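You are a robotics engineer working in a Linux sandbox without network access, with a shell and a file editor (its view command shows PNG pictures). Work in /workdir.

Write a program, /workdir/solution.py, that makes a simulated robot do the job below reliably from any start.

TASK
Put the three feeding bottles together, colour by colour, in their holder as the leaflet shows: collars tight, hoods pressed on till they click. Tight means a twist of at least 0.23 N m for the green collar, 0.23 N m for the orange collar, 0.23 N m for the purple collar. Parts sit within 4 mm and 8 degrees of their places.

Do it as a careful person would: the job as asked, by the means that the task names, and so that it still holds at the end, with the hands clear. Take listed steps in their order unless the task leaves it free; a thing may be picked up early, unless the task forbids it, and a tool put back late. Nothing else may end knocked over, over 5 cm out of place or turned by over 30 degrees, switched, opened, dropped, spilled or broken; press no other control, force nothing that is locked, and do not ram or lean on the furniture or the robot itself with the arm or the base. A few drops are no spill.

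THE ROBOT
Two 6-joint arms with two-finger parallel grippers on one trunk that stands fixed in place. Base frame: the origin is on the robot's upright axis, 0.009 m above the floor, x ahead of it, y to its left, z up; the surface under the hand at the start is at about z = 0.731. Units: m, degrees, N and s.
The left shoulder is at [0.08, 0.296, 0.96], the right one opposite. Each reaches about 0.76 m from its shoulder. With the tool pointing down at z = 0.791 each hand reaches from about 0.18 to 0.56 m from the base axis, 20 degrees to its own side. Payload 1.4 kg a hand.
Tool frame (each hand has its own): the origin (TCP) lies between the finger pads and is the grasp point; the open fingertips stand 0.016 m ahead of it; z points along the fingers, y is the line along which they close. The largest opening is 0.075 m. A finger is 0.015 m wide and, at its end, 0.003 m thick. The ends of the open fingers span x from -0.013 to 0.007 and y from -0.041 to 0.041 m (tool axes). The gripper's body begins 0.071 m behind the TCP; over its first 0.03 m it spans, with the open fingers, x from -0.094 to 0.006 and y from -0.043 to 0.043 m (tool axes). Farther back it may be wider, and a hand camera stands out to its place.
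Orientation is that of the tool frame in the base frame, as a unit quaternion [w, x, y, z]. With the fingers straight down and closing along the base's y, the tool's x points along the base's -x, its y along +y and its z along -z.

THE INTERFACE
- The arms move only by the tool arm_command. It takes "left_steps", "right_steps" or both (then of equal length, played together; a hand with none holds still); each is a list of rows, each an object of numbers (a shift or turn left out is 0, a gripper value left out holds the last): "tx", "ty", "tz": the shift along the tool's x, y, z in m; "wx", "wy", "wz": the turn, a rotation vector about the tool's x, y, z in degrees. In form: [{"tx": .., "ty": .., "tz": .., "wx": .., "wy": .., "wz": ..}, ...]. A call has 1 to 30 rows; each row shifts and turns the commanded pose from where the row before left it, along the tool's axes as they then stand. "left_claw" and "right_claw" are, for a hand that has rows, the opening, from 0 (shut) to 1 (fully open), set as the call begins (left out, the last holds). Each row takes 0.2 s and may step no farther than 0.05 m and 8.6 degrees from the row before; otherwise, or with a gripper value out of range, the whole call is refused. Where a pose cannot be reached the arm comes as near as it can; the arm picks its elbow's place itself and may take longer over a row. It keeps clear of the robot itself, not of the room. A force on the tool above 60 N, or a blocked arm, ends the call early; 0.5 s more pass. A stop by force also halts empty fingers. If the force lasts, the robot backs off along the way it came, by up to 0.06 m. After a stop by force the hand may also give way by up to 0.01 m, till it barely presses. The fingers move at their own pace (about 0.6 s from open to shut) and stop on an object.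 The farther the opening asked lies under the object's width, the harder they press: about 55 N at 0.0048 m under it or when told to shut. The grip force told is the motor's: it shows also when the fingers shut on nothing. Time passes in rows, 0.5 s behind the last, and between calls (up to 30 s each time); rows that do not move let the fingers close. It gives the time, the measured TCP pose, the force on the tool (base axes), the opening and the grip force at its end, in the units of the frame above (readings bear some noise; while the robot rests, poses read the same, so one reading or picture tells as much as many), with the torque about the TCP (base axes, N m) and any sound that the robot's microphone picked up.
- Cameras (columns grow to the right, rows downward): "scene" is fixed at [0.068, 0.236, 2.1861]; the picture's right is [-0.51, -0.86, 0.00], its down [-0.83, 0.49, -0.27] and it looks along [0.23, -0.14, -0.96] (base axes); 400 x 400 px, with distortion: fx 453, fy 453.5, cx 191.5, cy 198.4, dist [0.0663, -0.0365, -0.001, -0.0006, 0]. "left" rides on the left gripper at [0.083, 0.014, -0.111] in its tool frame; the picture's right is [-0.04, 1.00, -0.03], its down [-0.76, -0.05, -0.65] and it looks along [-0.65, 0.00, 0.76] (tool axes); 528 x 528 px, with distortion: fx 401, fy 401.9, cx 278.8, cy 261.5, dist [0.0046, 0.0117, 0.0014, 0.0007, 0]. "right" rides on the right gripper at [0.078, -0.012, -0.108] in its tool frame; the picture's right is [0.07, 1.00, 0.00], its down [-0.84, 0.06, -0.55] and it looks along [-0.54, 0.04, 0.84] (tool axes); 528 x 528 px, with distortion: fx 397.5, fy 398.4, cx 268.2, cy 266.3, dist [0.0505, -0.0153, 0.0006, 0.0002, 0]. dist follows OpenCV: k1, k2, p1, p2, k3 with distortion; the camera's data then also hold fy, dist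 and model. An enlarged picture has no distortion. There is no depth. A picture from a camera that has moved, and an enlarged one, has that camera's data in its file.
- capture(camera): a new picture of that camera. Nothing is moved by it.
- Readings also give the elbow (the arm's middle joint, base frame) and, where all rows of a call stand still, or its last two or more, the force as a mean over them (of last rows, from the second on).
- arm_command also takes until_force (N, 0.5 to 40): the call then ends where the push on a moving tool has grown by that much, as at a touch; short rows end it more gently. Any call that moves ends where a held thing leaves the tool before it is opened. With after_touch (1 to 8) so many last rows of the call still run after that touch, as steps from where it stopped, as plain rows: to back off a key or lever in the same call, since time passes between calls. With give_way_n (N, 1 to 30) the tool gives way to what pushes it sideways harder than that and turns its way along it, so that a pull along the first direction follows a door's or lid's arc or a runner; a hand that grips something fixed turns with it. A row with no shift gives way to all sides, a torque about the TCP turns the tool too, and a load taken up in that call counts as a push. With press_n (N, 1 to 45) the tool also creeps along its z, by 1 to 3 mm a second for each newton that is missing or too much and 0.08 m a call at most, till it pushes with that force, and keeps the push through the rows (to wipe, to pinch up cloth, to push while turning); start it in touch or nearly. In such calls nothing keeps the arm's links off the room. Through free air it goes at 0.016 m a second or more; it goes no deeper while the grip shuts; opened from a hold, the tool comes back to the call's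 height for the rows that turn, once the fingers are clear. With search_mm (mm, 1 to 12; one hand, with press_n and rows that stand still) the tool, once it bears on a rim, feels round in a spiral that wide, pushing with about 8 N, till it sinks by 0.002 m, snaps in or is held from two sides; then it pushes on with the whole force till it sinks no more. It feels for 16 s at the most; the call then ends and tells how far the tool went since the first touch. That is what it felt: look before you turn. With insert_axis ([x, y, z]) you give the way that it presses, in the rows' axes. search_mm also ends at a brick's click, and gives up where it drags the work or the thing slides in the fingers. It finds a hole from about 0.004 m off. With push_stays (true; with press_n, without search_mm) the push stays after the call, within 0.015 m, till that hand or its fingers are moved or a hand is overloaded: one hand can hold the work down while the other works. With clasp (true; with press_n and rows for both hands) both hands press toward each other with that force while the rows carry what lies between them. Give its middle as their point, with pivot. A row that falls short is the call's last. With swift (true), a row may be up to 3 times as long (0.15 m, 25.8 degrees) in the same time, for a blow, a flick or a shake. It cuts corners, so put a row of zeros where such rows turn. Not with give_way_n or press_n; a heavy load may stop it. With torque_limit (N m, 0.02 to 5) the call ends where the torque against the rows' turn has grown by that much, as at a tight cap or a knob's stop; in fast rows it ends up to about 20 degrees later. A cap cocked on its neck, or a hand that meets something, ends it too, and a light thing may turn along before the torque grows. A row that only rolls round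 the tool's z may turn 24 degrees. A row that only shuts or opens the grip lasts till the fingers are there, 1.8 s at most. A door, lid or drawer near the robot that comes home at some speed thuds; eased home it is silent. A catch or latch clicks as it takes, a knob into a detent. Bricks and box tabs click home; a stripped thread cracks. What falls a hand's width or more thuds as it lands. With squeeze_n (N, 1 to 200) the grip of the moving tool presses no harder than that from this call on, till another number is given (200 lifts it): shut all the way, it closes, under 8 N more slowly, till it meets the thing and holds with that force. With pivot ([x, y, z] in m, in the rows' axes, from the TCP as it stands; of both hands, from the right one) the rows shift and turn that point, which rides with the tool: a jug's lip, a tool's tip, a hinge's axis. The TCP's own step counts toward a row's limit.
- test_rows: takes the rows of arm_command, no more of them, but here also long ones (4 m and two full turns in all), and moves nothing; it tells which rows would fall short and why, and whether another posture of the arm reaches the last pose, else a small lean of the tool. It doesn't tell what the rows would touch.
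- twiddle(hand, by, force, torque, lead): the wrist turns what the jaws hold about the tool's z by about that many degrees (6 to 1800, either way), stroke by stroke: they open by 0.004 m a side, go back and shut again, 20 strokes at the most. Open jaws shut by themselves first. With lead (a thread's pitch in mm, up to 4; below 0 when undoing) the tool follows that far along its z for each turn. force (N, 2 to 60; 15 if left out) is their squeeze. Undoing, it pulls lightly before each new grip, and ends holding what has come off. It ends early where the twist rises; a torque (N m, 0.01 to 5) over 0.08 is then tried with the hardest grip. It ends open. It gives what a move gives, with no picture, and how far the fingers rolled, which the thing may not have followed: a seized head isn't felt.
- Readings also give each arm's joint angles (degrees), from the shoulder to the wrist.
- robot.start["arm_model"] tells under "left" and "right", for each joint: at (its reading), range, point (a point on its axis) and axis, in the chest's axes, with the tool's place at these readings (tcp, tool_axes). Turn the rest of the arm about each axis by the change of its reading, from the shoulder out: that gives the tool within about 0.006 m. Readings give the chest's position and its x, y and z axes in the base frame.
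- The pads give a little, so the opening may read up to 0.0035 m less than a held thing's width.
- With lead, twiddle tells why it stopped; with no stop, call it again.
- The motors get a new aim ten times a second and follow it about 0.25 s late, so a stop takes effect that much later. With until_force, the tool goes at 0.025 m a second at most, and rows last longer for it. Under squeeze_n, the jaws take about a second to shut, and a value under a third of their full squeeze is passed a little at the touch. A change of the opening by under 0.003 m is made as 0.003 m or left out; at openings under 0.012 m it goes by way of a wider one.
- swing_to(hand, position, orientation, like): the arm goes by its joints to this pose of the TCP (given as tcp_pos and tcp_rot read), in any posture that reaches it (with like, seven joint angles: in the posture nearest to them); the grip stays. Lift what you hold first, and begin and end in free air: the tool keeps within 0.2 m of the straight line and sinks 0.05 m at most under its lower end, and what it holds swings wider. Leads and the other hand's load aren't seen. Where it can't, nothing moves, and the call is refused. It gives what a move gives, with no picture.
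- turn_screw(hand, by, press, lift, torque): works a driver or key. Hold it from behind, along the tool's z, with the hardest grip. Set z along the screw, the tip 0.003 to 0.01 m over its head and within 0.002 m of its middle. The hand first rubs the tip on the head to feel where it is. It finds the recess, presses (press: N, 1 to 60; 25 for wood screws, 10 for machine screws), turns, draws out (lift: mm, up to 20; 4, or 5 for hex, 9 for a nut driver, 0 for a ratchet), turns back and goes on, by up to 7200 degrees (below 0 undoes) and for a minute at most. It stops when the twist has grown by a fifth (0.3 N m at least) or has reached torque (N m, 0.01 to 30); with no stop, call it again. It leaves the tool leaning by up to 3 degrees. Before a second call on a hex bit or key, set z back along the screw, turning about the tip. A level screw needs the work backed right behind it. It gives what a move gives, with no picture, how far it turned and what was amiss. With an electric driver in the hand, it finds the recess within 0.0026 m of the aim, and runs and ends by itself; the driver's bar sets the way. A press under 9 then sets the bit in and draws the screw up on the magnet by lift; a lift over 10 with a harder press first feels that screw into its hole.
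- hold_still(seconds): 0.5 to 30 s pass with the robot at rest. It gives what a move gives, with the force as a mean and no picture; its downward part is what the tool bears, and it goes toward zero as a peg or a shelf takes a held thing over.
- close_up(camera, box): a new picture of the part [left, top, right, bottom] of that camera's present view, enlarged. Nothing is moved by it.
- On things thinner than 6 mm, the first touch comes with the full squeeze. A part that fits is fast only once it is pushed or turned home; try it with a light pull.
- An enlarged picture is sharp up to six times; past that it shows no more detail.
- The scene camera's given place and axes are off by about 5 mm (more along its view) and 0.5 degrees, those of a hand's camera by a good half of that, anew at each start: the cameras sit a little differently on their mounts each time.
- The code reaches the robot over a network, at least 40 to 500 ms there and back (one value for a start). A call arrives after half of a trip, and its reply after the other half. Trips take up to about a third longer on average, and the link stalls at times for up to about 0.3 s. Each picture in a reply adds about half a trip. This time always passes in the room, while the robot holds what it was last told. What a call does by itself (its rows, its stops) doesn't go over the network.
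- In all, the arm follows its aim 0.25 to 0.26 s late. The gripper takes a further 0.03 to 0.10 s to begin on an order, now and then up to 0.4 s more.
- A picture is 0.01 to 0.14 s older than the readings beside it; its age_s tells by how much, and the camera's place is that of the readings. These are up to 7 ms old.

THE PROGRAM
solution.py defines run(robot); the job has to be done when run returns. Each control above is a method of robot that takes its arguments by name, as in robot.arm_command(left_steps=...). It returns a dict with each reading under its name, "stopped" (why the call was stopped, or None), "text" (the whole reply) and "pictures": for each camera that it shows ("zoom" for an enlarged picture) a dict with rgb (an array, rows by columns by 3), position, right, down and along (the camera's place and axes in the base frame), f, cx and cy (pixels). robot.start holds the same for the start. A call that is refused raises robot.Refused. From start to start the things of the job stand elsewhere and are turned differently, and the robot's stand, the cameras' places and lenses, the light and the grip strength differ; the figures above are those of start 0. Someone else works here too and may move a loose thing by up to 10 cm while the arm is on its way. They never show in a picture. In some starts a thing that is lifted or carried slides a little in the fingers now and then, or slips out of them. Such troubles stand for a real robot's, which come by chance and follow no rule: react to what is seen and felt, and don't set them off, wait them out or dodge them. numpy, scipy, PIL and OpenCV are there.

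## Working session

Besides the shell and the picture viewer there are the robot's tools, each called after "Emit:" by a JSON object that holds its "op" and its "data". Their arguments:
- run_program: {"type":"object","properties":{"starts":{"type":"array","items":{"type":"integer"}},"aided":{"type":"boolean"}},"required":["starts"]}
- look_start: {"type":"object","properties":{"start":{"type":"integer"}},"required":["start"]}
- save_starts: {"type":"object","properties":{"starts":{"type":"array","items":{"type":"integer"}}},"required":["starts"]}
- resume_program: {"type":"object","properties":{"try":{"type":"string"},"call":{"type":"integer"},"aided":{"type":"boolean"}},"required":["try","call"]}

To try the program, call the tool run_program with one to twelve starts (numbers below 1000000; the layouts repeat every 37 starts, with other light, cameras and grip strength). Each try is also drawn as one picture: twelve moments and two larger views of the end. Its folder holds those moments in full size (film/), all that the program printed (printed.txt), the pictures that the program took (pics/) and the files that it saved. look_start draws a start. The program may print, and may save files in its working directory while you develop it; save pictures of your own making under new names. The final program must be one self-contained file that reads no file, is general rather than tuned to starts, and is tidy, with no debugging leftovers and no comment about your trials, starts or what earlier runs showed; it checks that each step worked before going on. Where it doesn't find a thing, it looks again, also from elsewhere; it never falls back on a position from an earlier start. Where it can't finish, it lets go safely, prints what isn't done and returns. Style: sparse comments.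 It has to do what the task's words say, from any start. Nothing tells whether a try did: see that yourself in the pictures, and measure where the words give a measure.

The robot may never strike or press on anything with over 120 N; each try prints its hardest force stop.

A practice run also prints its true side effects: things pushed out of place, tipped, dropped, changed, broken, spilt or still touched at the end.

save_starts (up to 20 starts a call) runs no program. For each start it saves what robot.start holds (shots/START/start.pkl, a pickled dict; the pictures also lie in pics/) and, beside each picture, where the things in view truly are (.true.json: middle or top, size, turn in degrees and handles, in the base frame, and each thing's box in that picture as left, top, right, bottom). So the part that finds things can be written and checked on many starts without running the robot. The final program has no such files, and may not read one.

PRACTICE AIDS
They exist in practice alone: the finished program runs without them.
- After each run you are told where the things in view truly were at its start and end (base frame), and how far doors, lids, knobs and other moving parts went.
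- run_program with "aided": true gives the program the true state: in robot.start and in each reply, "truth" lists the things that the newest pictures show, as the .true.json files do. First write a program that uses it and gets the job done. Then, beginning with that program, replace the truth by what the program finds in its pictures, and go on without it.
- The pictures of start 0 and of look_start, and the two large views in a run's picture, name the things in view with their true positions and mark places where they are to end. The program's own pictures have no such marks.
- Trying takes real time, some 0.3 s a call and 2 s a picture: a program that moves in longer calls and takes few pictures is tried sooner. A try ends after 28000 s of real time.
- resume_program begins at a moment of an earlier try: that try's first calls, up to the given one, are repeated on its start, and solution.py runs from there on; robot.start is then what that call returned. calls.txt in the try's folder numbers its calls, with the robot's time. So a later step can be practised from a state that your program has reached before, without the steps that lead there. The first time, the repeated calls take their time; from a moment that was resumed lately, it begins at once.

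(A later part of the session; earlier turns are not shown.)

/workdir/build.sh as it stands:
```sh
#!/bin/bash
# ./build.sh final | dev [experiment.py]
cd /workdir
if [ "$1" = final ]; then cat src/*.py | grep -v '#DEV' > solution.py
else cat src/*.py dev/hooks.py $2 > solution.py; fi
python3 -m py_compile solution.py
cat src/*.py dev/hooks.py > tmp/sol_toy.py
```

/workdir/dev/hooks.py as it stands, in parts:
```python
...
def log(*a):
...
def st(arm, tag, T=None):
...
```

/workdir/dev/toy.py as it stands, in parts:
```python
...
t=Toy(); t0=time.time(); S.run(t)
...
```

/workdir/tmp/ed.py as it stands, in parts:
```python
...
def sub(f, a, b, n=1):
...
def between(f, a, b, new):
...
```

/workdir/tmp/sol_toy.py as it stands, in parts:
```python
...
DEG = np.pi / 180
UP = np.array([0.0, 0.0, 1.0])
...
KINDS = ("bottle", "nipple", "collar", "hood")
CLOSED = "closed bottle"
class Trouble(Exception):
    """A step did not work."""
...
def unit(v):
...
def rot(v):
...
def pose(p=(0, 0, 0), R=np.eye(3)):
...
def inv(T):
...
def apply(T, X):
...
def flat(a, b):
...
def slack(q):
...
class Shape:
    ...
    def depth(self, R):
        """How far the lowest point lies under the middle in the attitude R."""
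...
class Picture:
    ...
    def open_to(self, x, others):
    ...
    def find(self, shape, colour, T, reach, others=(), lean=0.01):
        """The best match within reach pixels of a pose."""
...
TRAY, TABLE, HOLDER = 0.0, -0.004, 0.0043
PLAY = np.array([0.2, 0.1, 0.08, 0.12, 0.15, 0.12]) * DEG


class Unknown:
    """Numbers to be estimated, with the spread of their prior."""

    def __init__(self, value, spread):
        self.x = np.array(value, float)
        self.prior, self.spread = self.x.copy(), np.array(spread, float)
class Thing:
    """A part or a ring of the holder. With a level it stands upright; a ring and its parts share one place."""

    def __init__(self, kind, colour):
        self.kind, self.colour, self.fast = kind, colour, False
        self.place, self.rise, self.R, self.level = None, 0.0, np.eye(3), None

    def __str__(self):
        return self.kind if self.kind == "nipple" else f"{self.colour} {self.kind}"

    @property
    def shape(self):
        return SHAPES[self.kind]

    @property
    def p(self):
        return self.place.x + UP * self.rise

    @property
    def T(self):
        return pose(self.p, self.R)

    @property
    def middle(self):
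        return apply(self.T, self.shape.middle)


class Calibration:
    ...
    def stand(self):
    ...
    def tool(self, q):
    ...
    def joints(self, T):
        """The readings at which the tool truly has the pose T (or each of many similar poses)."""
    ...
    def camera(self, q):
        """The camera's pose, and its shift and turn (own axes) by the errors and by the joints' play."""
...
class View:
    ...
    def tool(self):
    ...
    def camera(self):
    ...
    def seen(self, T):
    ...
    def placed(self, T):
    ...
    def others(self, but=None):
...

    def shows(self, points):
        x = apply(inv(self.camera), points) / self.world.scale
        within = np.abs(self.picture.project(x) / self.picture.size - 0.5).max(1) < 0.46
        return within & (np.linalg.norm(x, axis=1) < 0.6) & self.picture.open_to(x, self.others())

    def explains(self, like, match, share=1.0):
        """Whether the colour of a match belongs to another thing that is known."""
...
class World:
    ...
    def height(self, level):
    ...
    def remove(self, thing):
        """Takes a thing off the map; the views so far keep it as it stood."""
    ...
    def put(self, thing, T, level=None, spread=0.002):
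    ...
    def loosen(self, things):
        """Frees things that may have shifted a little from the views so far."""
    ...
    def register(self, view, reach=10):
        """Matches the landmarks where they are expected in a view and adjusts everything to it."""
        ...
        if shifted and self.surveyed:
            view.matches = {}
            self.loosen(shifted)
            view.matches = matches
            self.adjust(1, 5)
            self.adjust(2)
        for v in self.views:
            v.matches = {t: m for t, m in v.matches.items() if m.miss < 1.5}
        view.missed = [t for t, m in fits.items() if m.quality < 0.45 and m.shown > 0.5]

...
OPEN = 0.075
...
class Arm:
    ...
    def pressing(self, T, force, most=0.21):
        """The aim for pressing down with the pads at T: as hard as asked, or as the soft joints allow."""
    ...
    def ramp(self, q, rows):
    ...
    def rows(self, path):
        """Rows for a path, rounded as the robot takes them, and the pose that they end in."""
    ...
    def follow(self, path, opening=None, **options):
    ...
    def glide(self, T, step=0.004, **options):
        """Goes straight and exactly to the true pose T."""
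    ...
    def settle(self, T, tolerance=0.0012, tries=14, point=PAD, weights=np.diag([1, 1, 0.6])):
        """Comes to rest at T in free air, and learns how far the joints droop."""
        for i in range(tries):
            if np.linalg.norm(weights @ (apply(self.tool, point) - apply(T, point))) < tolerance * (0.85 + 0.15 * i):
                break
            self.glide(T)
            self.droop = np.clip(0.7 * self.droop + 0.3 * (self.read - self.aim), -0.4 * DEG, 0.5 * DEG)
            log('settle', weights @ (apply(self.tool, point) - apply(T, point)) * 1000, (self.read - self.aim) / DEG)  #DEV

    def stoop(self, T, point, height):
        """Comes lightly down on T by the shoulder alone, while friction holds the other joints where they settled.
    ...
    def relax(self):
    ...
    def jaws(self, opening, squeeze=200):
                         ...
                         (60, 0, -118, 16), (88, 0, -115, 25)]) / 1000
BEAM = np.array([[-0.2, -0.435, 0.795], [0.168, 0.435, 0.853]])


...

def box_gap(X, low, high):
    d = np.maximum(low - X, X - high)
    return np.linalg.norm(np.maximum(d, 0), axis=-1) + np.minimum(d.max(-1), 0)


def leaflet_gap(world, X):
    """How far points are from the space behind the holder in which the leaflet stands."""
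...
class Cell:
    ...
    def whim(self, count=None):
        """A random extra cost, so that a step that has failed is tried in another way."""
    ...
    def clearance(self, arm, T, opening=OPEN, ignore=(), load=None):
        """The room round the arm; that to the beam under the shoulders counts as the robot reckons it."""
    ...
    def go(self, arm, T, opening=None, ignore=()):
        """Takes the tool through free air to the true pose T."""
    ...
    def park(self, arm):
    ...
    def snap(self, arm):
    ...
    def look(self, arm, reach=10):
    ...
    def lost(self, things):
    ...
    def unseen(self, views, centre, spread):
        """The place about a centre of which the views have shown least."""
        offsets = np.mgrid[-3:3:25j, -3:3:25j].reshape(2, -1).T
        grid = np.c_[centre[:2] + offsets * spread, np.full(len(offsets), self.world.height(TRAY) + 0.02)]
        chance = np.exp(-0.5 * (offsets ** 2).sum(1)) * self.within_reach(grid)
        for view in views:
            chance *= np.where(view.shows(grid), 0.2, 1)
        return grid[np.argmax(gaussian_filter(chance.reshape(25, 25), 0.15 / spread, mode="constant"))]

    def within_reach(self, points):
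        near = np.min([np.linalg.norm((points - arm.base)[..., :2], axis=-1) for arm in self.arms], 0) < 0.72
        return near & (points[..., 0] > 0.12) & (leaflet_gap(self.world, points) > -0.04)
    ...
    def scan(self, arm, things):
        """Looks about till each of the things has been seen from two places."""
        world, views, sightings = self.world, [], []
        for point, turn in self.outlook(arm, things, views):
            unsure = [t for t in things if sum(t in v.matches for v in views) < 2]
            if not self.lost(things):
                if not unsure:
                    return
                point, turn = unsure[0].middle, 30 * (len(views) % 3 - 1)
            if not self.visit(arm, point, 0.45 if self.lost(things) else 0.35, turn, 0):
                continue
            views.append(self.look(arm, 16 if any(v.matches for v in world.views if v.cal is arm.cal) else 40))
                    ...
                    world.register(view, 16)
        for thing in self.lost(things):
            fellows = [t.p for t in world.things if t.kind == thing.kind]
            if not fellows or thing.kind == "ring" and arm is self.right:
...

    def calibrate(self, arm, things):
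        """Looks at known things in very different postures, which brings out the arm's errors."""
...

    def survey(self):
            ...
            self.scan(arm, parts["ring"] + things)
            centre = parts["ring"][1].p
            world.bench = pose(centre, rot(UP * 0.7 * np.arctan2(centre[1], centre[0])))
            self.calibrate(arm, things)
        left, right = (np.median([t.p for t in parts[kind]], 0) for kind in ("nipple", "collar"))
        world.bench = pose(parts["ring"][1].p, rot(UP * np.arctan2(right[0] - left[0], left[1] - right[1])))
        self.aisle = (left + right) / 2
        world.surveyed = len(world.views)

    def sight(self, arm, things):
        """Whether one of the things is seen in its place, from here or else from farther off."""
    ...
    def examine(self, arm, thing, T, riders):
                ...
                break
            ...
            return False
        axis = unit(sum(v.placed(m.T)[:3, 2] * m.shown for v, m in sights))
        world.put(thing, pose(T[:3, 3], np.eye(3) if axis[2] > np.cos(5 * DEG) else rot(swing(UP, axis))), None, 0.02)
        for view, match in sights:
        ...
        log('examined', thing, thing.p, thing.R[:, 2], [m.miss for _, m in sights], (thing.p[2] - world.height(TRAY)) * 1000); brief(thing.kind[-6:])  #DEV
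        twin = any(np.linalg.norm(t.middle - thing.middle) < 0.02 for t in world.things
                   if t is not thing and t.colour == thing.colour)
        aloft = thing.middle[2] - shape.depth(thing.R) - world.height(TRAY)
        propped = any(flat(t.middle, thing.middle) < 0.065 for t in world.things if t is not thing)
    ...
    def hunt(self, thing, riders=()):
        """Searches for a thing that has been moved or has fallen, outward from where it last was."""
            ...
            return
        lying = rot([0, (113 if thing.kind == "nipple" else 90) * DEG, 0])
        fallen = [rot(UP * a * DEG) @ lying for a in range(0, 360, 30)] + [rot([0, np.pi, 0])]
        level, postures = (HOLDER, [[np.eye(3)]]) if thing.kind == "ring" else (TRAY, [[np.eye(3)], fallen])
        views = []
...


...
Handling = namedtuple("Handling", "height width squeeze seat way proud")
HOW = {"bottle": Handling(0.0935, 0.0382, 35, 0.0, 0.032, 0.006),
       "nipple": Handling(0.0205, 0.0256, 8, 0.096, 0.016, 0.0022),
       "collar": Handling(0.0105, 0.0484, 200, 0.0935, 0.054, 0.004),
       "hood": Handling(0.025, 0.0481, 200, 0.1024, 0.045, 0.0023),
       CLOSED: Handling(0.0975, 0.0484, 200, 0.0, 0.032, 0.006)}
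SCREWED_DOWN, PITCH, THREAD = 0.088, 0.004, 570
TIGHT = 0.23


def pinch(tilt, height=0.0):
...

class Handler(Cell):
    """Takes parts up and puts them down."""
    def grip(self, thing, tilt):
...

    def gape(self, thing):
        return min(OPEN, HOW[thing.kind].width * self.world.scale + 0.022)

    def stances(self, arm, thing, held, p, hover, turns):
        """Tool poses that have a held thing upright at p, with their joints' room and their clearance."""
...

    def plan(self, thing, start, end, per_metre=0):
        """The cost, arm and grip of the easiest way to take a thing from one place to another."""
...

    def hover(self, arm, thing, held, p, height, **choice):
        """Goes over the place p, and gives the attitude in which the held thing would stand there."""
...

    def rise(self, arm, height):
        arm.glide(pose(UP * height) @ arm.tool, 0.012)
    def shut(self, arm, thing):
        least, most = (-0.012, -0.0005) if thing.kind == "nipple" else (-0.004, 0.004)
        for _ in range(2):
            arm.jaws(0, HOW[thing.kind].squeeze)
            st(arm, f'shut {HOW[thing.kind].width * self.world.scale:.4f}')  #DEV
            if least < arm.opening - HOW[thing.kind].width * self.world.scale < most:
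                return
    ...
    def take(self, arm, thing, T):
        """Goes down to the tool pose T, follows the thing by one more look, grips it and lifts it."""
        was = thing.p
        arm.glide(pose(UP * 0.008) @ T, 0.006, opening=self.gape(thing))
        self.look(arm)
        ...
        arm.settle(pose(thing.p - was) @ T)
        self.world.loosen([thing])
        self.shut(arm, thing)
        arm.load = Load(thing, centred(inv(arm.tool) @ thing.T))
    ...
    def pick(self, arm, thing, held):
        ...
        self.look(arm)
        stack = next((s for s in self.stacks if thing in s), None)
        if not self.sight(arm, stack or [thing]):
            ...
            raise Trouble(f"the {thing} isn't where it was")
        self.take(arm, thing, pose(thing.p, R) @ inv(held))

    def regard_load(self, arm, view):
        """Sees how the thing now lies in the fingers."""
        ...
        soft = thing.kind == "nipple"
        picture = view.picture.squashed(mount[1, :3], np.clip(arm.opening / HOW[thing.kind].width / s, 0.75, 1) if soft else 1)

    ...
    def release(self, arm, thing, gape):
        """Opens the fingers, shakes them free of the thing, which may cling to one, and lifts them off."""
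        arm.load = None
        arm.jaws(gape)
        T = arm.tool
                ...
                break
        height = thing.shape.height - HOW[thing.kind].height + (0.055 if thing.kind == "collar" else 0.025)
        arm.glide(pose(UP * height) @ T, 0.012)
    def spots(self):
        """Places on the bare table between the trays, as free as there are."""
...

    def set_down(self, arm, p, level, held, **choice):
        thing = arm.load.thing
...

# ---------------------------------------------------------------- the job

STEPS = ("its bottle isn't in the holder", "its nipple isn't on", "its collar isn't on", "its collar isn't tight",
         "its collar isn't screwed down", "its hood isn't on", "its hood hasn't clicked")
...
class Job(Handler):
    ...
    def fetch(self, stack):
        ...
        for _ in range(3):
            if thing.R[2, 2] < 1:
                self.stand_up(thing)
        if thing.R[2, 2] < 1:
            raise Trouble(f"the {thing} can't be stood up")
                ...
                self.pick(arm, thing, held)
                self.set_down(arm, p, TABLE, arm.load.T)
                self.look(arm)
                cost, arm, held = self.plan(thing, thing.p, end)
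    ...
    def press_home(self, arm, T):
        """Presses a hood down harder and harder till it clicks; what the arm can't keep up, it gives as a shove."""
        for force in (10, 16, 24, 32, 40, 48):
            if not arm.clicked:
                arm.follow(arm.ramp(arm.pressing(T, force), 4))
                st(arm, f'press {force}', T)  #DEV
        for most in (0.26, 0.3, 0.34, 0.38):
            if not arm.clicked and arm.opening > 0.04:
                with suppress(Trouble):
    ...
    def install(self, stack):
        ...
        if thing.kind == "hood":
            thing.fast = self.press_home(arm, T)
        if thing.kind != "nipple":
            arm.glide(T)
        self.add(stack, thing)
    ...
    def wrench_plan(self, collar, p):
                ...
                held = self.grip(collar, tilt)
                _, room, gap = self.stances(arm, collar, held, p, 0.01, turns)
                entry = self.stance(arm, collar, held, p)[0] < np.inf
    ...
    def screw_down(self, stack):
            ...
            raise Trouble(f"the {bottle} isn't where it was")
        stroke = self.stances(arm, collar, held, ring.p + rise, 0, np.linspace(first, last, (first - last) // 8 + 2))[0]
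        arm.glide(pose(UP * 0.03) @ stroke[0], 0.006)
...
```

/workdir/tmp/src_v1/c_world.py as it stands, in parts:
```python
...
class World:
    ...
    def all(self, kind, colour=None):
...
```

```bash
cd /workdir; cp -r src tmp/src_v6; cat tmp/ed.py; cd tmp; cat > e8.py <<'E'
from ed import *
# beam as an occluder
sub('d_arm', '''BEAM = np.array([[-0.2, -0.435, 0.795], [0.168, 0.435, 0.853]])
''', '')
sub('d_arm', '''def box_gap(X, low, high):
    d = np.maximum(low - X, X - high)
    return np.linalg.norm(np.maximum(d, 0), axis=-1) + np.minimum(d.max(-1), 0)


''', '')
sub('c_world', '''PLAY = np.array([0.2, 0.1, 0.08, 0.12, 0.15, 0.12]) * DEG
''', '''PLAY = np.array([0.2, 0.1, 0.08, 0.12, 0.15, 0.12]) * DEG
BEAM = np.array([[-0.2, -0.435, 0.795], [0.168, 0.435, 0.853]])


def box_gap(X, low, high):
    d = np.maximum(low - X, X - high)
    return np.linalg.norm(np.maximum(d, 0), axis=-1) + np.minimum(d.max(-1), 0)
''')
sub('c_world', '''    def shows(self, points):
''', '''    def past_beam(self, points):
        """Whether the lines of sight pass the beam under the robot's shoulders."""
        return box_gap(np.linspace(self.camera[:3, 3], points, 30), *BEAM).min(0) > 0.012

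    def shows(self, points):
''')
sub('c_world', '''        return within & (np.linalg.norm(x, axis=1) < 0.6) & self.picture.open_to(x, self.others())''',
 '''        return within & (np.linalg.norm(x, axis=1) < 0.6) & self.picture.open_to(x, self.others()) & self.past_beam(points)''')
sub('c_world', '''if m.quality < 0.45 and m.shown > 0.5]''', '''if m.quality < 0.45 and m.shown > 0.5 and view.past_beam(t.middle)]''')

# survey
between('e_look', '''        for thing in self.lost(things):
            fellows = [t.p for t in world.things if t.kind == thing.kind]''', '''    def calibrate(''', '\n')
sub('e_look', '''                for view in views:
                    world.register(view, 16)
''', '''                for view in views:
                    world.register(view, 16)
            if not self.lost(self.parts["ring"]):
                centre = self.parts["ring"][1].p
                world.bench = pose(centre, rot(UP * 0.7 * np.arctan2(centre[1], centre[0])))
''')
sub('e_look', '''            centre = parts["ring"][1].p
            world.bench = pose(centre, rot(UP * 0.7 * np.arctan2(centre[1], centre[0])))
            self.calibrate(arm, things)
''', '''            self.guess(parts["ring"] + parts["bottle"] + parts["nipple"] + things)
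            self.calibrate(arm, things)
        if self.lost(parts["ring"]):
            raise Trouble("the holder can't be found")
''')
sub('e_look', '''    def calibrate(''', '''    def guess(self, things):
        """Supposes what hasn't been found yet to be among its like, so that the search for it starts there."""
        for thing in self.lost(things):
            fellows = [t.p for t in self.world.things if t.kind == thing.kind]
            if not fellows:
                raise Trouble(f"no {thing.kind} can be found")
            thing.place = Unknown(np.mean(fellows, 0), [1.0] * 3)

    def calibrate(''')
# examine
sub('e_look', '''        twin = any(np.linalg.norm(t.middle - thing.middle) < 0.02 for t in world.things
                   if t is not thing and t.colour == thing.colour)
''', '''        twin |= any(np.linalg.norm(t.middle - thing.middle) < 0.02 for t in world.things
                    if t is not thing and (t.colour == thing.colour or t.kind in ("hood", "bottle", CLOSED)))
''')
sub('e_look', '''        axis = unit(sum(v.placed(m.T)[:3, 2] * m.shown for v, m in sights))
''', '''        twin = all(m.quality < 0.65 and v.explains(thing, m, 0.7) for v, m in sights)
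        axis = unit(sum(v.placed(m.T)[:3, 2] * m.shown for v, m in sights))
''')

# settle
between('d_arm', '''        """Comes to rest at T in free air''', '''            self.glide(T)
            self.droop''', '''        """Comes to rest at T, unless the hand lands on something, and learns how far the joints droop."""
        droop, heights = self.droop, []
        for i in range(tries):
            error = apply(self.tool, point) - apply(T, point)
            heights.append(error[2])
            if np.linalg.norm(weights @ error) < tolerance * (0.85 + 0.15 * i):
                break
            if i > 2 and min(heights[-4:]) > 0.002 and np.ptp(heights[-4:]) < 0.0008:
                self.droop = droop
                return self.relax()
''')

# take
sub('f_job', '"bottle": Handling(0.0935, 0.0382, 35,', '"bottle": Handling(0.0935, 0.0382, 22,')
sub('f_job', '''        least, most = (-0.012, -0.0005) if thing.kind == "nipple" else (-0.004, 0.004)
''', '''        least, most = {"nipple": (-0.012, -0.0005), "collar": (-0.004, 0.002)}.get(thing.kind, (-0.004, 0.004))
''')
between('f_job', '''        arm.glide(pose(UP * 0.008) @ T, 0.006, opening=self.gape(thing))''', '''        self.world.loosen([thing])
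        self.shut''', '''        arm.glide(pose(UP * 0.009) @ T, 0.006, opening=self.gape(thing))
        if thing in self.look(arm).missed:
            self.miss(thing)
        log('take', (thing.p - was) * 1000, (arm.tool - T)[:3, 3] * 1000)  #DEV
        if flat(thing.p, was) > 0.008:
            raise Trouble(f"the {thing} has moved")
        T = pose(thing.p - was) @ T
        if thing.kind == "collar" and thing.R[2, 2] == 1:
            # Nearly shut while still above the tray's rim, the fingers can't catch that as well.
            arm.settle(pose(UP * 0.009) @ T, 0.002, 4)
            arm.jaws(self.width(thing) + (0.003 if self.troubles else 0.007))
        arm.settle(T)
''')
sub('f_job', '''    def gape(self, thing):
        return min(OPEN, HOW[thing.kind].width * self.world.scale + 0.022)
''', '''    def width(self, thing):
        return HOW[thing.kind].width * self.world.scale

    def gape(self, thing):
        return min(OPEN, self.width(thing) + 0.022)

    def miss(self, thing):
        if not any(thing in stack for stack in self.stacks):
            self.world.remove(thing)
        raise Trouble(f"the {thing} isn't where it was")
''')
sub('f_job', "st(arm, f'shut {HOW[thing.kind].width * self.world.scale:.4f}')", "st(arm, f'shut {self.width(thing):.4f}')")
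sub('f_job', "if least < arm.opening - HOW[thing.kind].width * self.world.scale < most:", "if least < arm.opening - self.width(thing) < most:")
sub('f_job', "np.clip(arm.opening / HOW[thing.kind].width / s, 0.75, 1)", "np.clip(arm.opening / self.width(thing), 0.75, 1)")
between('f_job', '''        stack = next((s for s in self.stacks if thing in s), None)''', '''        self.take(arm, thing, pose(thing.p, R)''', '''        if not self.sight(arm, next((s for s in self.stacks if thing in s), [thing])):
            self.miss(thing)
''')

# release
between('f_job', '''        arm.load = None
        arm.jaws(gape)''', '''        height = thing.shape.height - HOW''', '''        T, arm.load = arm.tool, None
        arm.jaws(gape)
        for dip in (0.004, 0.008, 0.012, 0.012) * (T[2, 3] > self.world.height(TRAY) + 0.07):
            arm.glide(pose(-UP * dip) @ T)
            view = self.snap(arm)
            match = view.picture.find(thing.shape, thing.colour, view.seen(thing.T), 12, view.others(thing))
            aside = apply(inv(view.tool) @ view.placed(match.T), UP * HOW[thing.kind].height)[1]
            log('release', thing, match.quality, aside * 1000)  #DEV
            if match.quality > 0.45 and abs(aside) < (gape - self.width(thing)) / 2 - 0.004:
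                break
''')

# pressing
between('f_job', '''        for force in (10, 16, 24, 32, 40, 48):''', '''        for most in (0.26''', '''        for force in (10, 16, 24, 32, 40, 48):
            if not arm.clicked and arm.opening > 0.04:
                with suppress(Trouble):
                    arm.follow(arm.ramp(arm.pressing(T, force), 4))
                st(arm, f'press {force}', T)  #DEV
''')
sub('f_job', '''            thing.fast = self.press_home(arm, T)
''', '''            thing.fast = self.press_home(arm, T)
            T[2, 3] = min(T[2, 3], arm.tool[2, 3])
''')
E
python3 e8.py; cd ..; ./build.sh dev; cat tmp/fork_out.txt | cut -c1-200 | tail -7; cat tmp/toys.sh tmp/forks.sh
```

```text
import sys
def sub(f, a, b, n=1):
    p='/workdir/src/'+f if '/' not in f else f
    s=open(p).read()
    assert s.count(a)>=1, ('missing', f, a[:60])
    assert n==0 or s.count(a)==n, ('count', s.count(a), f, a[:60])
    open(p,'w').write(s.replace(a,b))
def between(f, a, b, new):
    p='/workdir/src/'+f if '/' not in f else f
    s=open(p).read()
    assert s.count(a)==1, ('start', s.count(a), a)
    i=s.index(a); j=s.index(b,i+1) if b else len(s)
    open(p,'w').write(s[:i]+new+s[j:])
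0 nipple 5 OK 465 hits 0 ['the nipple slipped out of the left hand; looking a', "the nipple can't be stood up; looking again"]
20 hood 0 FAILED 82 hits 0 ['the green hood slipped out of the left hand; looki', "the left arm can't get there with the green hood; "]
20 hood 1 OK 174 hits 0 ['the green hood slipped out of the left hand; looki']
20 hood 2 FAILED 113 hits 0 ['the green hood slipped out of the left hand; looki', "the right arm can't get there with the green hood;"]
20 hood 3 FAILED 76 hits 0 ['the green hood slipped out of the left hand; looki', "the left arm can't get there with the green hood; "]
20 hood 4 FAILED 107 hits 0 ['the green hood slipped out of the left hand; looki', "the left arm can't get there with the green hood; "]
20 hood 5 OK 123 hits 0 ['the green hood slipped out of the left hand; looki']
#!/bin/bash
# each line of stdin: args
xargs -P2 -L1 bash -c 'env $( [ "$1" = LOOSE ] && echo LOOSE=60 ) timeout 900 python3 dev/toy.py $0 $( [ "$1" = LOOSE ] || echo "$@" ) 2>&1 | grep -v ": done" | tail -6 | cut -c1-220'
#!/bin/bash
xargs -P2 -L1 bash -c 'timeout 3000 python3 dev/toy.py $0 "$@" 2>&1 | tail -7 | cut -c1-160'Traceback (most recent call last):
  File "/workdir/tmp/e8.py", line 3, in <module>
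    sub('d_arm', '''BEAM = np.array([[-0.2, -0.435, 0.795], [0.168, 0.435, 0.853]])
    ~~~^^^^^^^^^^^^^^^^^^^^^^^^^^^^^^^^^^^^^^^^^^^^^^^^^^^^^^^^^^^^^^^^^^^^^^^^^^^^
    ''', '')
    ^^^^^^^^
  File "/workdir/tmp/ed.py", line 4, in sub
    s=open(p).read()
      ~~~~^^^
FileNotFoundError: [Errno 2] No such file or directory: '/workdir/src/d_arm'
```

```bash
cd /workdir/tmp; sed -i "s#p='/workdir/src/'+f if#p='/workdir/src/'+f+('' if f.endswith('.py') else '.py') if#" ed.py; python3 e8.py; cd ..; cat tmp/fork_out.txt | cut -c1-170 | grep -v " OK " ; ps aux | grep "toy.py" | grep -v grep | wc -l
```

```text
5 bottle 3 FAILED 1149 hits 0 ['the green bottle slipped out of the left hand; loo', "the green bottle can't be stood up; looking again"]
23 nipple 1 FAILED 1165 hits 0 ['the nipple slipped out of the left hand; looking a', "the nipple can't be stood up; looking again"]
23 nipple 3 FAILED 1546 hits 0 ['the nipple slipped out of the left hand; looking a', "the nipple can't be stood up; looking again"]
23 nipple 5 FAILED 1139 hits 0 ['the nipple slipped out of the left hand; looking a', "the nipple can't be stood up; looking again"]
19 bottle 0 FAILED 72 hits 0 ['the orange bottle slipped out of the left hand; lo', "the left arm can't get there with the orange bottl"]
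0 nipple 3 FAILED 97 hits 0 ['the nipple slipped out of the left hand; looking a', "the left arm can't get there with the nipple; look"]
20 hood 0 FAILED 82 hits 0 ['the green hood slipped out of the left hand; looki', "the left arm can't get there with the green hood; "]
20 hood 2 FAILED 113 hits 0 ['the green hood slipped out of the left hand; looki', "the right arm can't get there with the green hood;"]
20 hood 3 FAILED 76 hits 0 ['the green hood slipped out of the left hand; looki', "the left arm can't get there with the green hood; "]
20 hood 4 FAILED 107 hits 0 ['the green hood slipped out of the left hand; looki', "the left arm can't get there with the green hood; "]
9
```

```bash
cd /workdir; pkill xargs; pkill -f dev/toy.py; sleep 1; grep -c "past_beam" src/c_world.py; ./build.sh dev; time (printf '%s\n' 28 1 | tmp/toys.sh)
```

```text
3
CRASH
toy ['28'] FAILED hits 0 clock 117 real 19 unused []
CRASH
toy ['1'] FAILED hits 0 clock 131 real 21 unused []
real	0m21.619s
user	0m40.129s
sys	0m0.377s
```

```bash
cd /workdir; for f in toy23/log_nipple_1 toy5/log_bottle_3 toy20/log_hood_0 toy19/log_bottle_0; do echo == $f; grep -E "stand up|tip up|TROUBLE|examined|hover" runs/$f.txt | sed 's/np.float64//g; s/  */ /g' | cut -c1-150 | head -13; done; grep -n "lie\|slip" dev/toy.py | cut -c1-220 | head -30
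```

```text
== toy23/log_nipple_1
[153 245.2] TROUBLE the nipple slipped out of the left hand
[215 308.8] examined nipple [ 0.321 -0.059 0.769] [ 0.851 -0.346 -0.396] [(0.21433136866895935), (0.20213875801276374)] 15.875
[215 308.8] hover left nipple [0.365 0.306 0.753] 0.0 [ 1.1 14. 141.9 3.7 -0.9 4.1]
[227 330.7] hover left nipple [ 0.459 -0.02 0.851] 0.0 [-38.8 41.9 71.2 46.4 -0.8 4.3]
[240 351.6] hover right nipple [0.348 0.113 0.753] 0.0 [54.6 57.2 63.2 41.6 -0.5 1.3]
[254 380.5] hover right nipple [ 0.409 -0.077 0.851] 0.0 [32.2 29.3 88.5 44.1 -0.6 1.2]
[267 402.0] stand up nipple [ 0.851 -0.346 -0.396] right 42 -64 160.1291
[267 402.0] hover right nipple [ 0.338 -0.066 0.761] 9.7288 [ 52.5 31.3 121. 13.1 -41.3 -71.3]
[277 420.8] tip up 116.8999 113.3476
[277 420.8] hover right nipple [ 0.306 -0.059 0.749] 11.841 [ 57.6 38.7 107.1 43.2 -41.3 -106.7]
[295 451.3] examined nipple [ 0.292 -0.046 0.768] [ 0.663 -0.644 -0.382] [(0.25471903551032865), (0.23672686355343453)] 15.6704
[295 451.3] stand up nipple [ 0.663 -0.644 -0.382] right -3 88 117.9088
[295 451.3] hover right nipple [ 0.306 -0.059 0.761] 4.875 [ 52.6 33.6 112.1 32. -3.6 80.6]
== toy5/log_bottle_3
[75 90.6] TROUBLE the green bottle slipped out of the left hand
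[100 116.9] examined green bottle [ 0.544 -0.017 0.763] [-0.968 0.25 0.001] [(0.24961427963179988), (0.22159430412639547)] 20.562
[100 116.9] stand up green bottle [-0.968 0.25 0.001] left 45 20 45.7484
[100 116.9] hover left green bottle [0.457 0.005 0.764] 1.5739 [-40.6 41.8 111.4 -15.4 14.6 17.5]
[112 141.8] tip up 83.3172 80.787
[112 141.8] hover left green bottle [ 0.316 -0.166 0.739] 8.4339 [-53.7 68.5 46.4 59.9 -38. -80.8]
[134 181.8] examined green bottle [ 0.254 -0.231 0.764] [ 0.695 0.719 -0.002] [(0.19958104396709847), (0.24969064446559314)] 20.5556
[134 181.8] stand up green bottle [ 0.695 0.719 -0.002] left 39 -72 52.3821
[134 181.8] hover left green bottle [ 0.317 -0.166 0.763] 2.5539 [-52.7 67.2 53.4 52. -40.7 -77.7]
[147 208.4] tip up 86.9692 84.0883
[147 208.4] hover left green bottle [ 0.316 -0.166 0.739] 9.6031 [-54.6 69.2 45.5 60.2 -34.9 -80. ]
[168 241.9] examined green bottle [ 0.25 -0.228 0.764] [ 0.733 0.68 -0.001] [(0.19509903062116987), (0.24741230594194868)] 20.5166
[168 241.9] stand up green bottle [ 0.733 0.68 -0.001] left 39 -72 52.5071
== toy20/log_hood_0
[661 1273.5] TROUBLE the green hood slipped out of the left hand
[685 1295.6] examined green hood [0.587 0.301 0.762] [-0.626 -0.78 -0.002] [(0.14830825913596696), (0.14997703955642042)] 19.9474
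[685 1295.6] stand up green hood [-0.626 -0.78 -0.002] left -45 52 inf
[685 1295.6] hover left green hood [0.571 0.282 0.762] inf [ 9.1 93.4 12.3 108.7 -28.2 32.2]
[685 1295.6] TROUBLE the left arm can't get there with the green hood
[696 1305.9] stand up green hood [-0.626 -0.78 -0.002] left -45 52 inf
[696 1305.9] hover left green hood [0.571 0.282 0.762] inf [ 9.1 93.4 12.4 108.6 -28.2 32.2]
[696 1305.9] TROUBLE the left arm can't get there with the green hood
[707 1316.8] stand up green hood [-0.626 -0.78 -0.002] left -45 52 inf
[707 1316.8] hover left green hood [0.571 0.282 0.762] inf [ 9.1 93.4 12.4 108.6 -28.2 32.2]
[707 1316.8] TROUBLE the left arm can't get there with the green hood
[718 1327.7] stand up green hood [-0.626 -0.78 -0.002] left -45 52 inf
[718 1327.7] hover left green hood [0.571 0.281 0.762] inf [ 9.1 93.4 12.4 108.6 -28.2 32.1]
== toy19/log_bottle_0
[107 145.0] TROUBLE the orange bottle slipped out of the left hand
[132 170.8] examined orange bottle [0.615 0.019 0.764] [ 0.073 0.997 -0. ] [(0.14592102548202665), (0.17121829811462233)] 27.1233
[132 170.8] stand up orange bottle [ 0.073 0.997 -0. ] left -45 -80 inf
[132 170.8] hover left orange bottle [0.623 0.119 0.764] inf [-31.4 92.6 13.5 96.2 39. -55.1]
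[132 170.8] TROUBLE the left arm can't get there with the orange bottle
[145 184.2] stand up orange bottle [ 0.073 0.997 -0. ] left -45 -80 inf
[145 184.2] hover left orange bottle [0.623 0.119 0.764] inf [-31.4 92.6 13.5 96.1 39. -55.2]
[145 184.2] TROUBLE the left arm can't get there with the orange bottle
[156 190.9] stand up orange bottle [ 0.073 0.997 -0. ] left -45 -80 inf
[156 190.9] hover left orange bottle [0.622 0.119 0.764] inf [-31.4 92.6 13.5 96.1 39. -55.2]
[156 190.9] TROUBLE the left arm can't get there with the orange bottle
[167 197.6] stand up orange bottle [ 0.073 0.997 -0. ] left -45 -80 inf
[167 197.6] hover left orange bottle [0.622 0.119 0.764] inf [-31.4 92.6 13.5 96.1 39. -55.2]
1:"""toy.py layout [event ...]   events: slip:kind:how(up|lie|inv)[:n]  move:kind  move:holder:nloads  slide:kind"""
117:                    e=t.event('slip',p.kind)
120:                        R=rot(UP*rng.uniform(0,7))@rot([0,{'up':0,'lie':95,'inv':180}[e[2]]*DEG,0]); p.T=pose(t.free(p,getattr(t,'near',p.T[:3,3]),.04)-R@p.shape.middle,R); t.rest(p); a.held=None; a.open=0
```

```bash
cd /workdir; tail -12 runs/toy1/log.txt | cut -c1-200
```

```text
  File "/workdir/tmp/sol_toy.py", line 1921, in assemble
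    {3: self.tighten, 4: self.screw_down, 6: self.refit}.get(stage(stack), self.install)(stack)
    ~~~~~~~~~~~~~~~~~~~~~~~~~~~~~~~~~~~~~~~~~~~~~~~~~~~~~~~~~~~~~~~~~~~~~~~~~~~~~~~~~~~~^^^^^^^
  File "/workdir/tmp/sol_toy.py", line 1732, in install
    self.release(arm, thing, max(0.06, self.gape(thing)))
    ~~~~~~~~~~~~^^^^^^^^^^^^^^^^^^^^^^^^^^^^^^^^^^^^^^^^^
  File "/workdir/tmp/sol_toy.py", line 1490, in release
    for dip in (0.004, 0.008, 0.012, 0.012) * (T[2, 3] > self.world.height(TRAY) + 0.07):
               ~~~~~~~~~~~~~~~~~~~~~~~~~~~~~^~~~~~~~~~~~~~~~~~~~~~~~~~~~~~~~~~~~~~~~~~~~
TypeError: can't multiply sequence by non-int of type 'numpy.bool'

[97 131.3] cpu 21.0761
```

```bash
cd /workdir/tmp; cat > e9.py <<'E'
from ed import *
sub('f_job', "for dip in (0.004, 0.008, 0.012, 0.012) * (T[2, 3] > self.world.height(TRAY) + 0.07):",
 "for dip in (0.004, 0.008, 0.012, 0.012) if T[2, 3] > self.world.height(TRAY) + 0.07 else ():")
sub('f_job', '''class Handler(Cell):''', '''def strain(room, gap):
    """The cost of poses by the room that the joints have and by the clearance."""
    cost = (np.maximum(14 - room, 0) / 5) ** 2 + (np.maximum(0.012 - gap, 0) / 0.003) ** 2
    return np.where((room < 0) | (gap < -0.002), np.inf, cost)


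def cheapest(options):
    return min(options, key=lambda o: o[0], default=(np.inf,))


class Handler(Cell):''')
between('f_job', '''    def stances(self''', '''    def plan(self''', '''    def leeway(self, arm, thing, T, p, hover=0.06):
        """The joints' room and the clearance at tool poses that hold a thing at p, and on the way down to them."""
        above = np.array([pose(UP * h) @ T for h in (0, hover / 2, hover)])
        ignore = [t for t in self.world.things if t is thing or flat(t.p, p) < 0.022]
        return slack(arm.cal.joints(above)).min(0) / DEG, self.clearance(arm, above, self.gape(thing), ignore).min(0)

    def stances(self, arm, held, p, turns):
        """Tool poses that have a held thing upright at p."""
        bearing = np.arctan2(*(p - arm.base)[1::-1])
        lead = np.arctan2(*inv(held)[1::-1, 1]) - np.pi / 2
        return np.array([pose(p, rot(UP * (bearing + a * DEG - lead))) @ inv(held) for a in turns])

    def stance(self, arm, thing, held, p):
        turns = np.arange(-100, 101, 10)
        T = self.stances(arm, held, p, turns)
        cost = (turns / 50) ** 2 + strain(*self.leeway(arm, thing, T, p))
        best = np.argmin(cost + self.whim(len(cost)))
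        return cost[best], T[best]

    def grasp(self, arm, thing, held, P):
        """The cost and tool pose of the best way to have a held thing at the pose P, however it leans."""
        T = P @ SPINS @ inv(held)
        T = T[(np.abs(T[:, 2, 1]) < 0.43) & (T[:, 2, 2] < -0.15)]
        if not len(T):
            return np.inf, None
        cost = (T[:, 2, 1] / 0.12) ** 2 + strain(*self.leeway(arm, thing, T, P[:3, 3], 0.05))
        best = np.argmin(cost + self.whim(len(cost)))
        return cost[best], T[best]

''')
between('f_job', '''    def hover(self''', '''    def rise(self''', '''    def approach(self, arm, thing, T, height):
        self.park(arm.partner)
        self.go(arm, pose(UP * (height + 0.02)) @ T, None if arm.load else self.gape(thing))
        arm.glide(pose(UP * height) @ T, 0.008)

    def hover(self, arm, thing, held, p, height):
        """Goes over the place p, and gives the attitude in which the held thing would stand there."""
        cost, T = self.stance(arm, thing, held, p)
        log('hover', arm.name, thing, p, cost, arm.cal.joints(T) / DEG)  #DEV
        if cost == np.inf:
            raise Trouble(f"the {arm.name} arm can't get there with the {thing}")
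        self.approach(arm, thing, T, height)
        return (T @ held)[:3, :3]

''')
between('f_job', '''    def set_down(self''', '''

# ---------------------------------------------------------------- the job''', '''    def rests(self, thing, leans, drop=0.0):
        """The cost, pose and level of each way to let go of a thing at a free place with one of these leans."""
        shape, s = thing.shape, self.world.scale
        trays = [p for p in self.tray_places + [thing.p] * (thing.level == TRAY)
                 if all(flat(p, t.middle) > 0.04 + shape.height / 3 for t in self.world.things if t is not thing)]
        for p, level in [(p, TRAY) for p in trays] + [(p, TABLE) for p in self.spots()[:3]]:
            for lean in leans:
                for heading in range(0, 360, 30 if lean else 360):
                    R = rot(UP * heading * DEG) @ rot([0, lean * DEG, 0])
                    yield lean / 3, pose(p + UP * drop * lean + (UP * shape.depth(R) - R @ shape.middle) * s, R), level

    def footings(self, thing):
        """The rests from which a thing comes to stand."""
        most = 0.7 * np.arctan2(thing.shape.radius, thing.shape.height / 2) / DEG
        return list(self.rests(thing, (0, most / 2, most), 0.006 / most))

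    def landing(self, arm, thing, held, rests):
        """The cost, tool pose and level of the best of the rests for a grip."""
        best = np.inf, None, None
        for extra, P, level in sorted(rests, key=lambda r: r[0]):
            if extra < best[0]:
                cost, T = self.grasp(arm, thing, held, P)
                best = cheapest([best, (cost + extra, T, level if P[2, 2] == 1 else None)])
        return best

    def set_down(self, arm, T, level):
        thing = arm.load.thing
        self.approach(arm, thing, T, 0.024)
        arm.stoop(T, arm.load.T[:3, 3], 0.018)
        arm.relax()
        self.world.put(thing, T @ arm.load.T, level)
        try:
            self.release(arm, thing, self.gape(thing))
        finally:
            if level is None:
                self.world.remove(thing)

    def put_away(self, arm):
        """Sets the load down at a free place, upright if the wrist allows."""
        self.regard_load(arm, self.snap(arm))
        thing = arm.load.thing
        cost, T, level = self.landing(arm, thing, arm.load.T, [*self.footings(thing), *self.rests(thing, [thing.lying])])
        if cost == np.inf:
            raise Trouble(f"there is no place to put the {thing} down")
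        self.set_down(arm, T, level)

    def stand_up(self, thing):
        """Tips up a thing that leans or lies. If no grip allows that, lays it where one does."""
        grips = [(arm, self.grip(thing, slant)) for arm in self.arms for slant in range(-180, 180, 6)]
        starts = [(*self.grasp(arm, thing, held, thing.T), arm, held) for arm, held in grips]

        def move(rests):
            ends = [(self.landing(arm, thing, held, rests), cost, T, arm) for cost, T, arm, held in starts if cost < np.inf]
            return cheapest((end[0] + cost + self.whim(), arm, T, end[1]) for end, cost, T, arm in ends)

        footings = self.footings(thing)
        way = move(footings)
        if way[0] == np.inf:
            ends = [(self.landing(arm, thing, held, footings)[0], arm, held) for arm, held in grips]
            ends = [end for end in ends if end[0] < np.inf]
            beds = [(min((cost + self.grasp(arm, thing, held, P)[0] for cost, arm, held in ends), default=np.inf), P, level)
                    for _, P, level in self.rests(thing, [thing.lying])]
            way = move(beds)
        if way[0] == np.inf:
            self.world.remove(thing)
            raise Trouble(f"the {thing} can't be stood up")
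        _, arm, start, end = way
        log('stand up', thing, thing.R[:, 2], arm.name, _, start[:3, 1:3].T.ravel(), (end @ inv(start) @ thing.T)[:3, 2:].T.ravel())  #DEV
        was = thing.p
        self.approach(arm, thing, start, 0.05)
        self.look(arm)
        try:
            self.take(arm, thing, pose(thing.p - was) @ start)
        finally:
            self.world.remove(thing)
        self.set_down(arm, end, None)
        self.hunt(thing)
''')
sub('f_job', '''TIGHT = 0.23
''', '''TIGHT = 0.23
SPINS = np.array([pose(R=rot(UP * a * DEG)) for a in range(0, 360, 6)])
''')
sub('f_job', '''                self.set_down(arm, p, TABLE, arm.load.T)
''', '''                cost, T = self.stance(arm, thing, arm.load.T, p)
                if cost == np.inf:
                    raise Trouble(f"the {thing} can't be handed over")
                self.set_down(arm, T, TABLE)
''')
sub('f_job', '''        if thing.R[2, 2] < 1:
            raise Trouble(f"the {thing} can't be stood up")
        end =''', '''        if thing.R[2, 2] < 1:
            raise Trouble(f"the {thing} doesn't come to stand")
        end =''')
sub('f_job', "_, room, gap = self.stances(arm, collar, held, p, 0.01, turns)", "room, gap = self.leeway(arm, collar, self.stances(arm, held, p, turns), p, 0.01)")
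sub('f_job', "stroke = self.stances(arm, collar, held, ring.p + rise, 0, np.linspace(first, last, (first - last) // 8 + 2))[0]",
 "stroke = self.stances(arm, held, ring.p + rise, np.linspace(first, last, (first - last) // 8 + 2))")
sub('c_world', '''    @property
    def p(self):''', '''    @property
    def lying(self):
        """How far it leans when it lies on its side, in degrees."""
        return 113 if self.kind == "nipple" else 90

    @property
    def p(self):''')
sub('e_look', '''        lying = rot([0, (113 if thing.kind == "nipple" else 90) * DEG, 0])
        fallen = [rot(UP * a * DEG) @ lying for a in range(0, 360, 30)] + [rot([0, np.pi, 0])]
''', '''        fallen = [rot(UP * a * DEG) @ rot([0, thing.lying * DEG, 0]) for a in range(0, 360, 30)] + [rot([0, np.pi, 0])]
''')
between('e_look', '''        left, right = (np.median(''', '''        world.surveyed = len''', '''        rows = {kind: np.mean([t.p for t in parts[kind]], 0) for kind in KINDS}
        left, right = (np.median([t.p for t in parts[kind]], 0) for kind in ("nipple", "collar"))
        world.bench = pose(parts["ring"][1].p, rot(UP * np.arctan2(right[0] - left[0], left[1] - right[1])))
        self.aisle = (left + right) / 2
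        self.tray_places = [(rows["bottle"] + rows["nipple"]) / 2, (rows["collar"] + rows["hood"]) / 2, *rows.values()]
''')
E
python3 e9.py; cd ..; ./build.sh dev; time (printf '%s\n' 28 1 | tmp/toys.sh); sed -n 60,135p dev/toy.py | cut -c1-200 | grep -n "def rest" -A16
```

```text
toy ['1'] OK hits 0 clock 1351 real 63 unused []
toy ['28'] OK hits 0 clock 1342 real 64 unused []
6:    def rest(t,p):
7-        c=apply(p.T,p.shape.middle*t.s); ax=p.T[:3,2]; tilt=np.arccos(np.clip(ax[2],-1,1))/DEG
8-        to=0 if tilt<{'bottle':26,S.CLOSED:20,'hood':42,'nipple':48,'collar':62}[p.kind] else 113 if p.kind=='nipple' else 90 if tilt<135 else 180
9-        R=rot(swing(ax,unit(ax*[1,1,0])*np.sin(to*DEG)+UP*np.cos(to*DEG)))@p.T[:3,:3]; z0=p.T[2,3]-t.support(p)[0]
10-        p.T=pose(c-R@p.shape.middle*t.s,R); p.T[2,3],b=t.support(p); p.on=b
11-        if b: S.log('TOY seated',p.kind,flat(p.T[:3,3],b.T[:3,3])*1000,z0*1000,p.turn); p.T[:2,3]=b.T[:2,3]
12-        else: S.log('TOY rest',p.kind,tilt,to,z0*1000,p.T[:3,3],p.T[:3,2])
13-        if b and getattr(t,'goal',[0])[0] is p: t.end(True)
14-    def arm_command(t,**k):
15-        n='left' if 'left_steps' in k else 'right'; a=t.A[n]; text=''; assert 0<len(k[n+'_steps'])<=30
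16-        if n+'_claw' in k:
17-            want=k[n+'_claw']*.075; T=t.tool(a)
18-            o=t.A['left' if n=='right' else 'right']
19-            if a.held and want>a.open:
20-                if o.held is not a.held: t.rest(a.held)
21-                else: o.H=inv(t.tool(o))@o.held.T
22-                a.held=None
real	1m4.566s
user	2m6.133s
sys	0m1.106s
```

```bash
cd /workdir; export FORK=1,3; time (printf '%s\n' "5 slip:bottle:lie" "23 slip:nipple:lie" | tmp/forks.sh); for f in toy23/log_nipple_1 toy23/log_nipple_3 toy5/log_bottle_3; do echo == $f; grep -E "stand up|TROUBLE|TOY rest|Error" runs/$f.txt | sed 's/np.float64//g; s/  */ /g' | cut -c1-200 | head -8; done
```

```text
5 bottle 1 OK 156 hits 0 ['the green bottle slipped out of the left hand; loo']
5 bottle 3 OK 132 hits 0 ['the green bottle slipped out of the left hand; loo']
Still running in the background as job /tmp/bash_jobs.1000/a4adad1f086c (pid 13074).
```

```bash
cd /workdir; cat /tmp/bash_jobs.1000/a4adad1f086c/stdout | cut -c1-200; for f in toy23/log_nipple_1 toy23/log_nipple_3 toy5/log_bottle_3; do echo == $f; grep -E "stand up|TROUBLE|TOY rest|Error" runs/$f.txt | sed 's/np.float64//g; s/  */ /g' | cut -c1-200 | head -8; done
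```

```text
5 bottle 1 OK 156 hits 0 ['the green bottle slipped out of the left hand; loo']
5 bottle 3 OK 132 hits 0 ['the green bottle slipped out of the left hand; loo']
23 nipple 1 FAILED 224 hits 0 ['the nipple slipped out of the left hand; looking a', "the nipple can't be stood up; looking again"]
23 nipple 3 FAILED 259 hits 0 ['the nipple slipped out of the left hand; looking a', "the nipple can't be stood up; looking again"]
== toy23/log_nipple_1
[151 242.6] TOY rest nipple 95.0 113 -8.6647 [ 0.322 -0.057 0.768] [ 0.854 -0.343 -0.391]
[153 245.2] TROUBLE the nipple slipped out of the left hand
[231 366.4] TROUBLE the nipple can't be stood up
[251 380.8] TROUBLE the nipple can't be stood up
[271 396.8] TROUBLE the nipple can't be stood up
[291 414.0] TROUBLE the nipple can't be stood up
[311 430.0] TROUBLE the nipple can't be stood up
[331 446.0] TROUBLE the nipple can't be stood up
== toy23/log_nipple_3
[151 242.6] TOY rest nipple 95.0 113 168.3572 [0.519 0.042 0.768] [-0.919 -0.046 -0.391]
[153 245.2] TROUBLE the nipple slipped out of the left hand
[228 357.5] TROUBLE the nipple can't be stood up
[250 375.4] TROUBLE the nipple can't be stood up
[274 400.0] TROUBLE the nipple can't be stood up
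[298 424.6] TROUBLE the nipple can't be stood up
[322 449.2] TROUBLE the nipple can't be stood up
[346 473.8] TROUBLE the nipple can't be stood up
== toy5/log_bottle_3
[73 89.4] TOY rest bottle 95.0 90 21.6421 [ 0.544 -0.021 0.761] [-0.966 0.257 0. ]
[75 90.8] TROUBLE the green bottle slipped out of the left hand
[100 117.1] stand up green bottle [-0.968 0.25 0.001] left 0.1308 [ 0.25 0.97 -0.04 0.56 -0.18 -0.81] [-0. -0. 1. 0.32 -0.17 0.74]
[120 158.8] TOY rest bottle 0.2687 0 1.0621 [ 0.314 -0.169 0.737] [-0. -0. 1.]
== toy23/log_nipple_1
[151 242.6] TOY rest nipple 95.0 113 -8.6647 [ 0.322 -0.057 0.768] [ 0.854 -0.343 -0.391]
[153 245.2] TROUBLE the nipple slipped out of the left hand
[231 366.4] TROUBLE the nipple can't be stood up
[251 380.8] TROUBLE the nipple can't be stood up
[271 396.8] TROUBLE the nipple can't be stood up
[291 414.0] TROUBLE the nipple can't be stood up
[311 430.0] TROUBLE the nipple can't be stood up
[331 446.0] TROUBLE the nipple can't be stood up
== toy23/log_nipple_3
[151 242.6] TOY rest nipple 95.0 113 168.3572 [0.519 0.042 0.768] [-0.919 -0.046 -0.391]
[153 245.2] TROUBLE the nipple slipped out of the left hand
[228 357.5] TROUBLE the nipple can't be stood up
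[250 375.4] TROUBLE the nipple can't be stood up
[274 400.0] TROUBLE the nipple can't be stood up
[298 424.6] TROUBLE the nipple can't be stood up
[322 449.2] TROUBLE the nipple can't be stood up
[346 473.8] TROUBLE the nipple can't be stood up
== toy5/log_bottle_3
[73 89.4] TOY rest bottle 95.0 90 21.6421 [ 0.544 -0.021 0.761] [-0.966 0.257 0. ]
[75 90.8] TROUBLE the green bottle slipped out of the left hand
[100 117.1] stand up green bottle [-0.968 0.25 0.001] left 0.1308 [ 0.25 0.97 -0.04 0.56 -0.18 -0.81] [-0. -0. 1. 0.32 -0.17 0.74]
[120 158.8] TOY rest bottle 0.2687 0 1.0621 [ 0.314 -0.169 0.737] [-0. -0. 1.]
```

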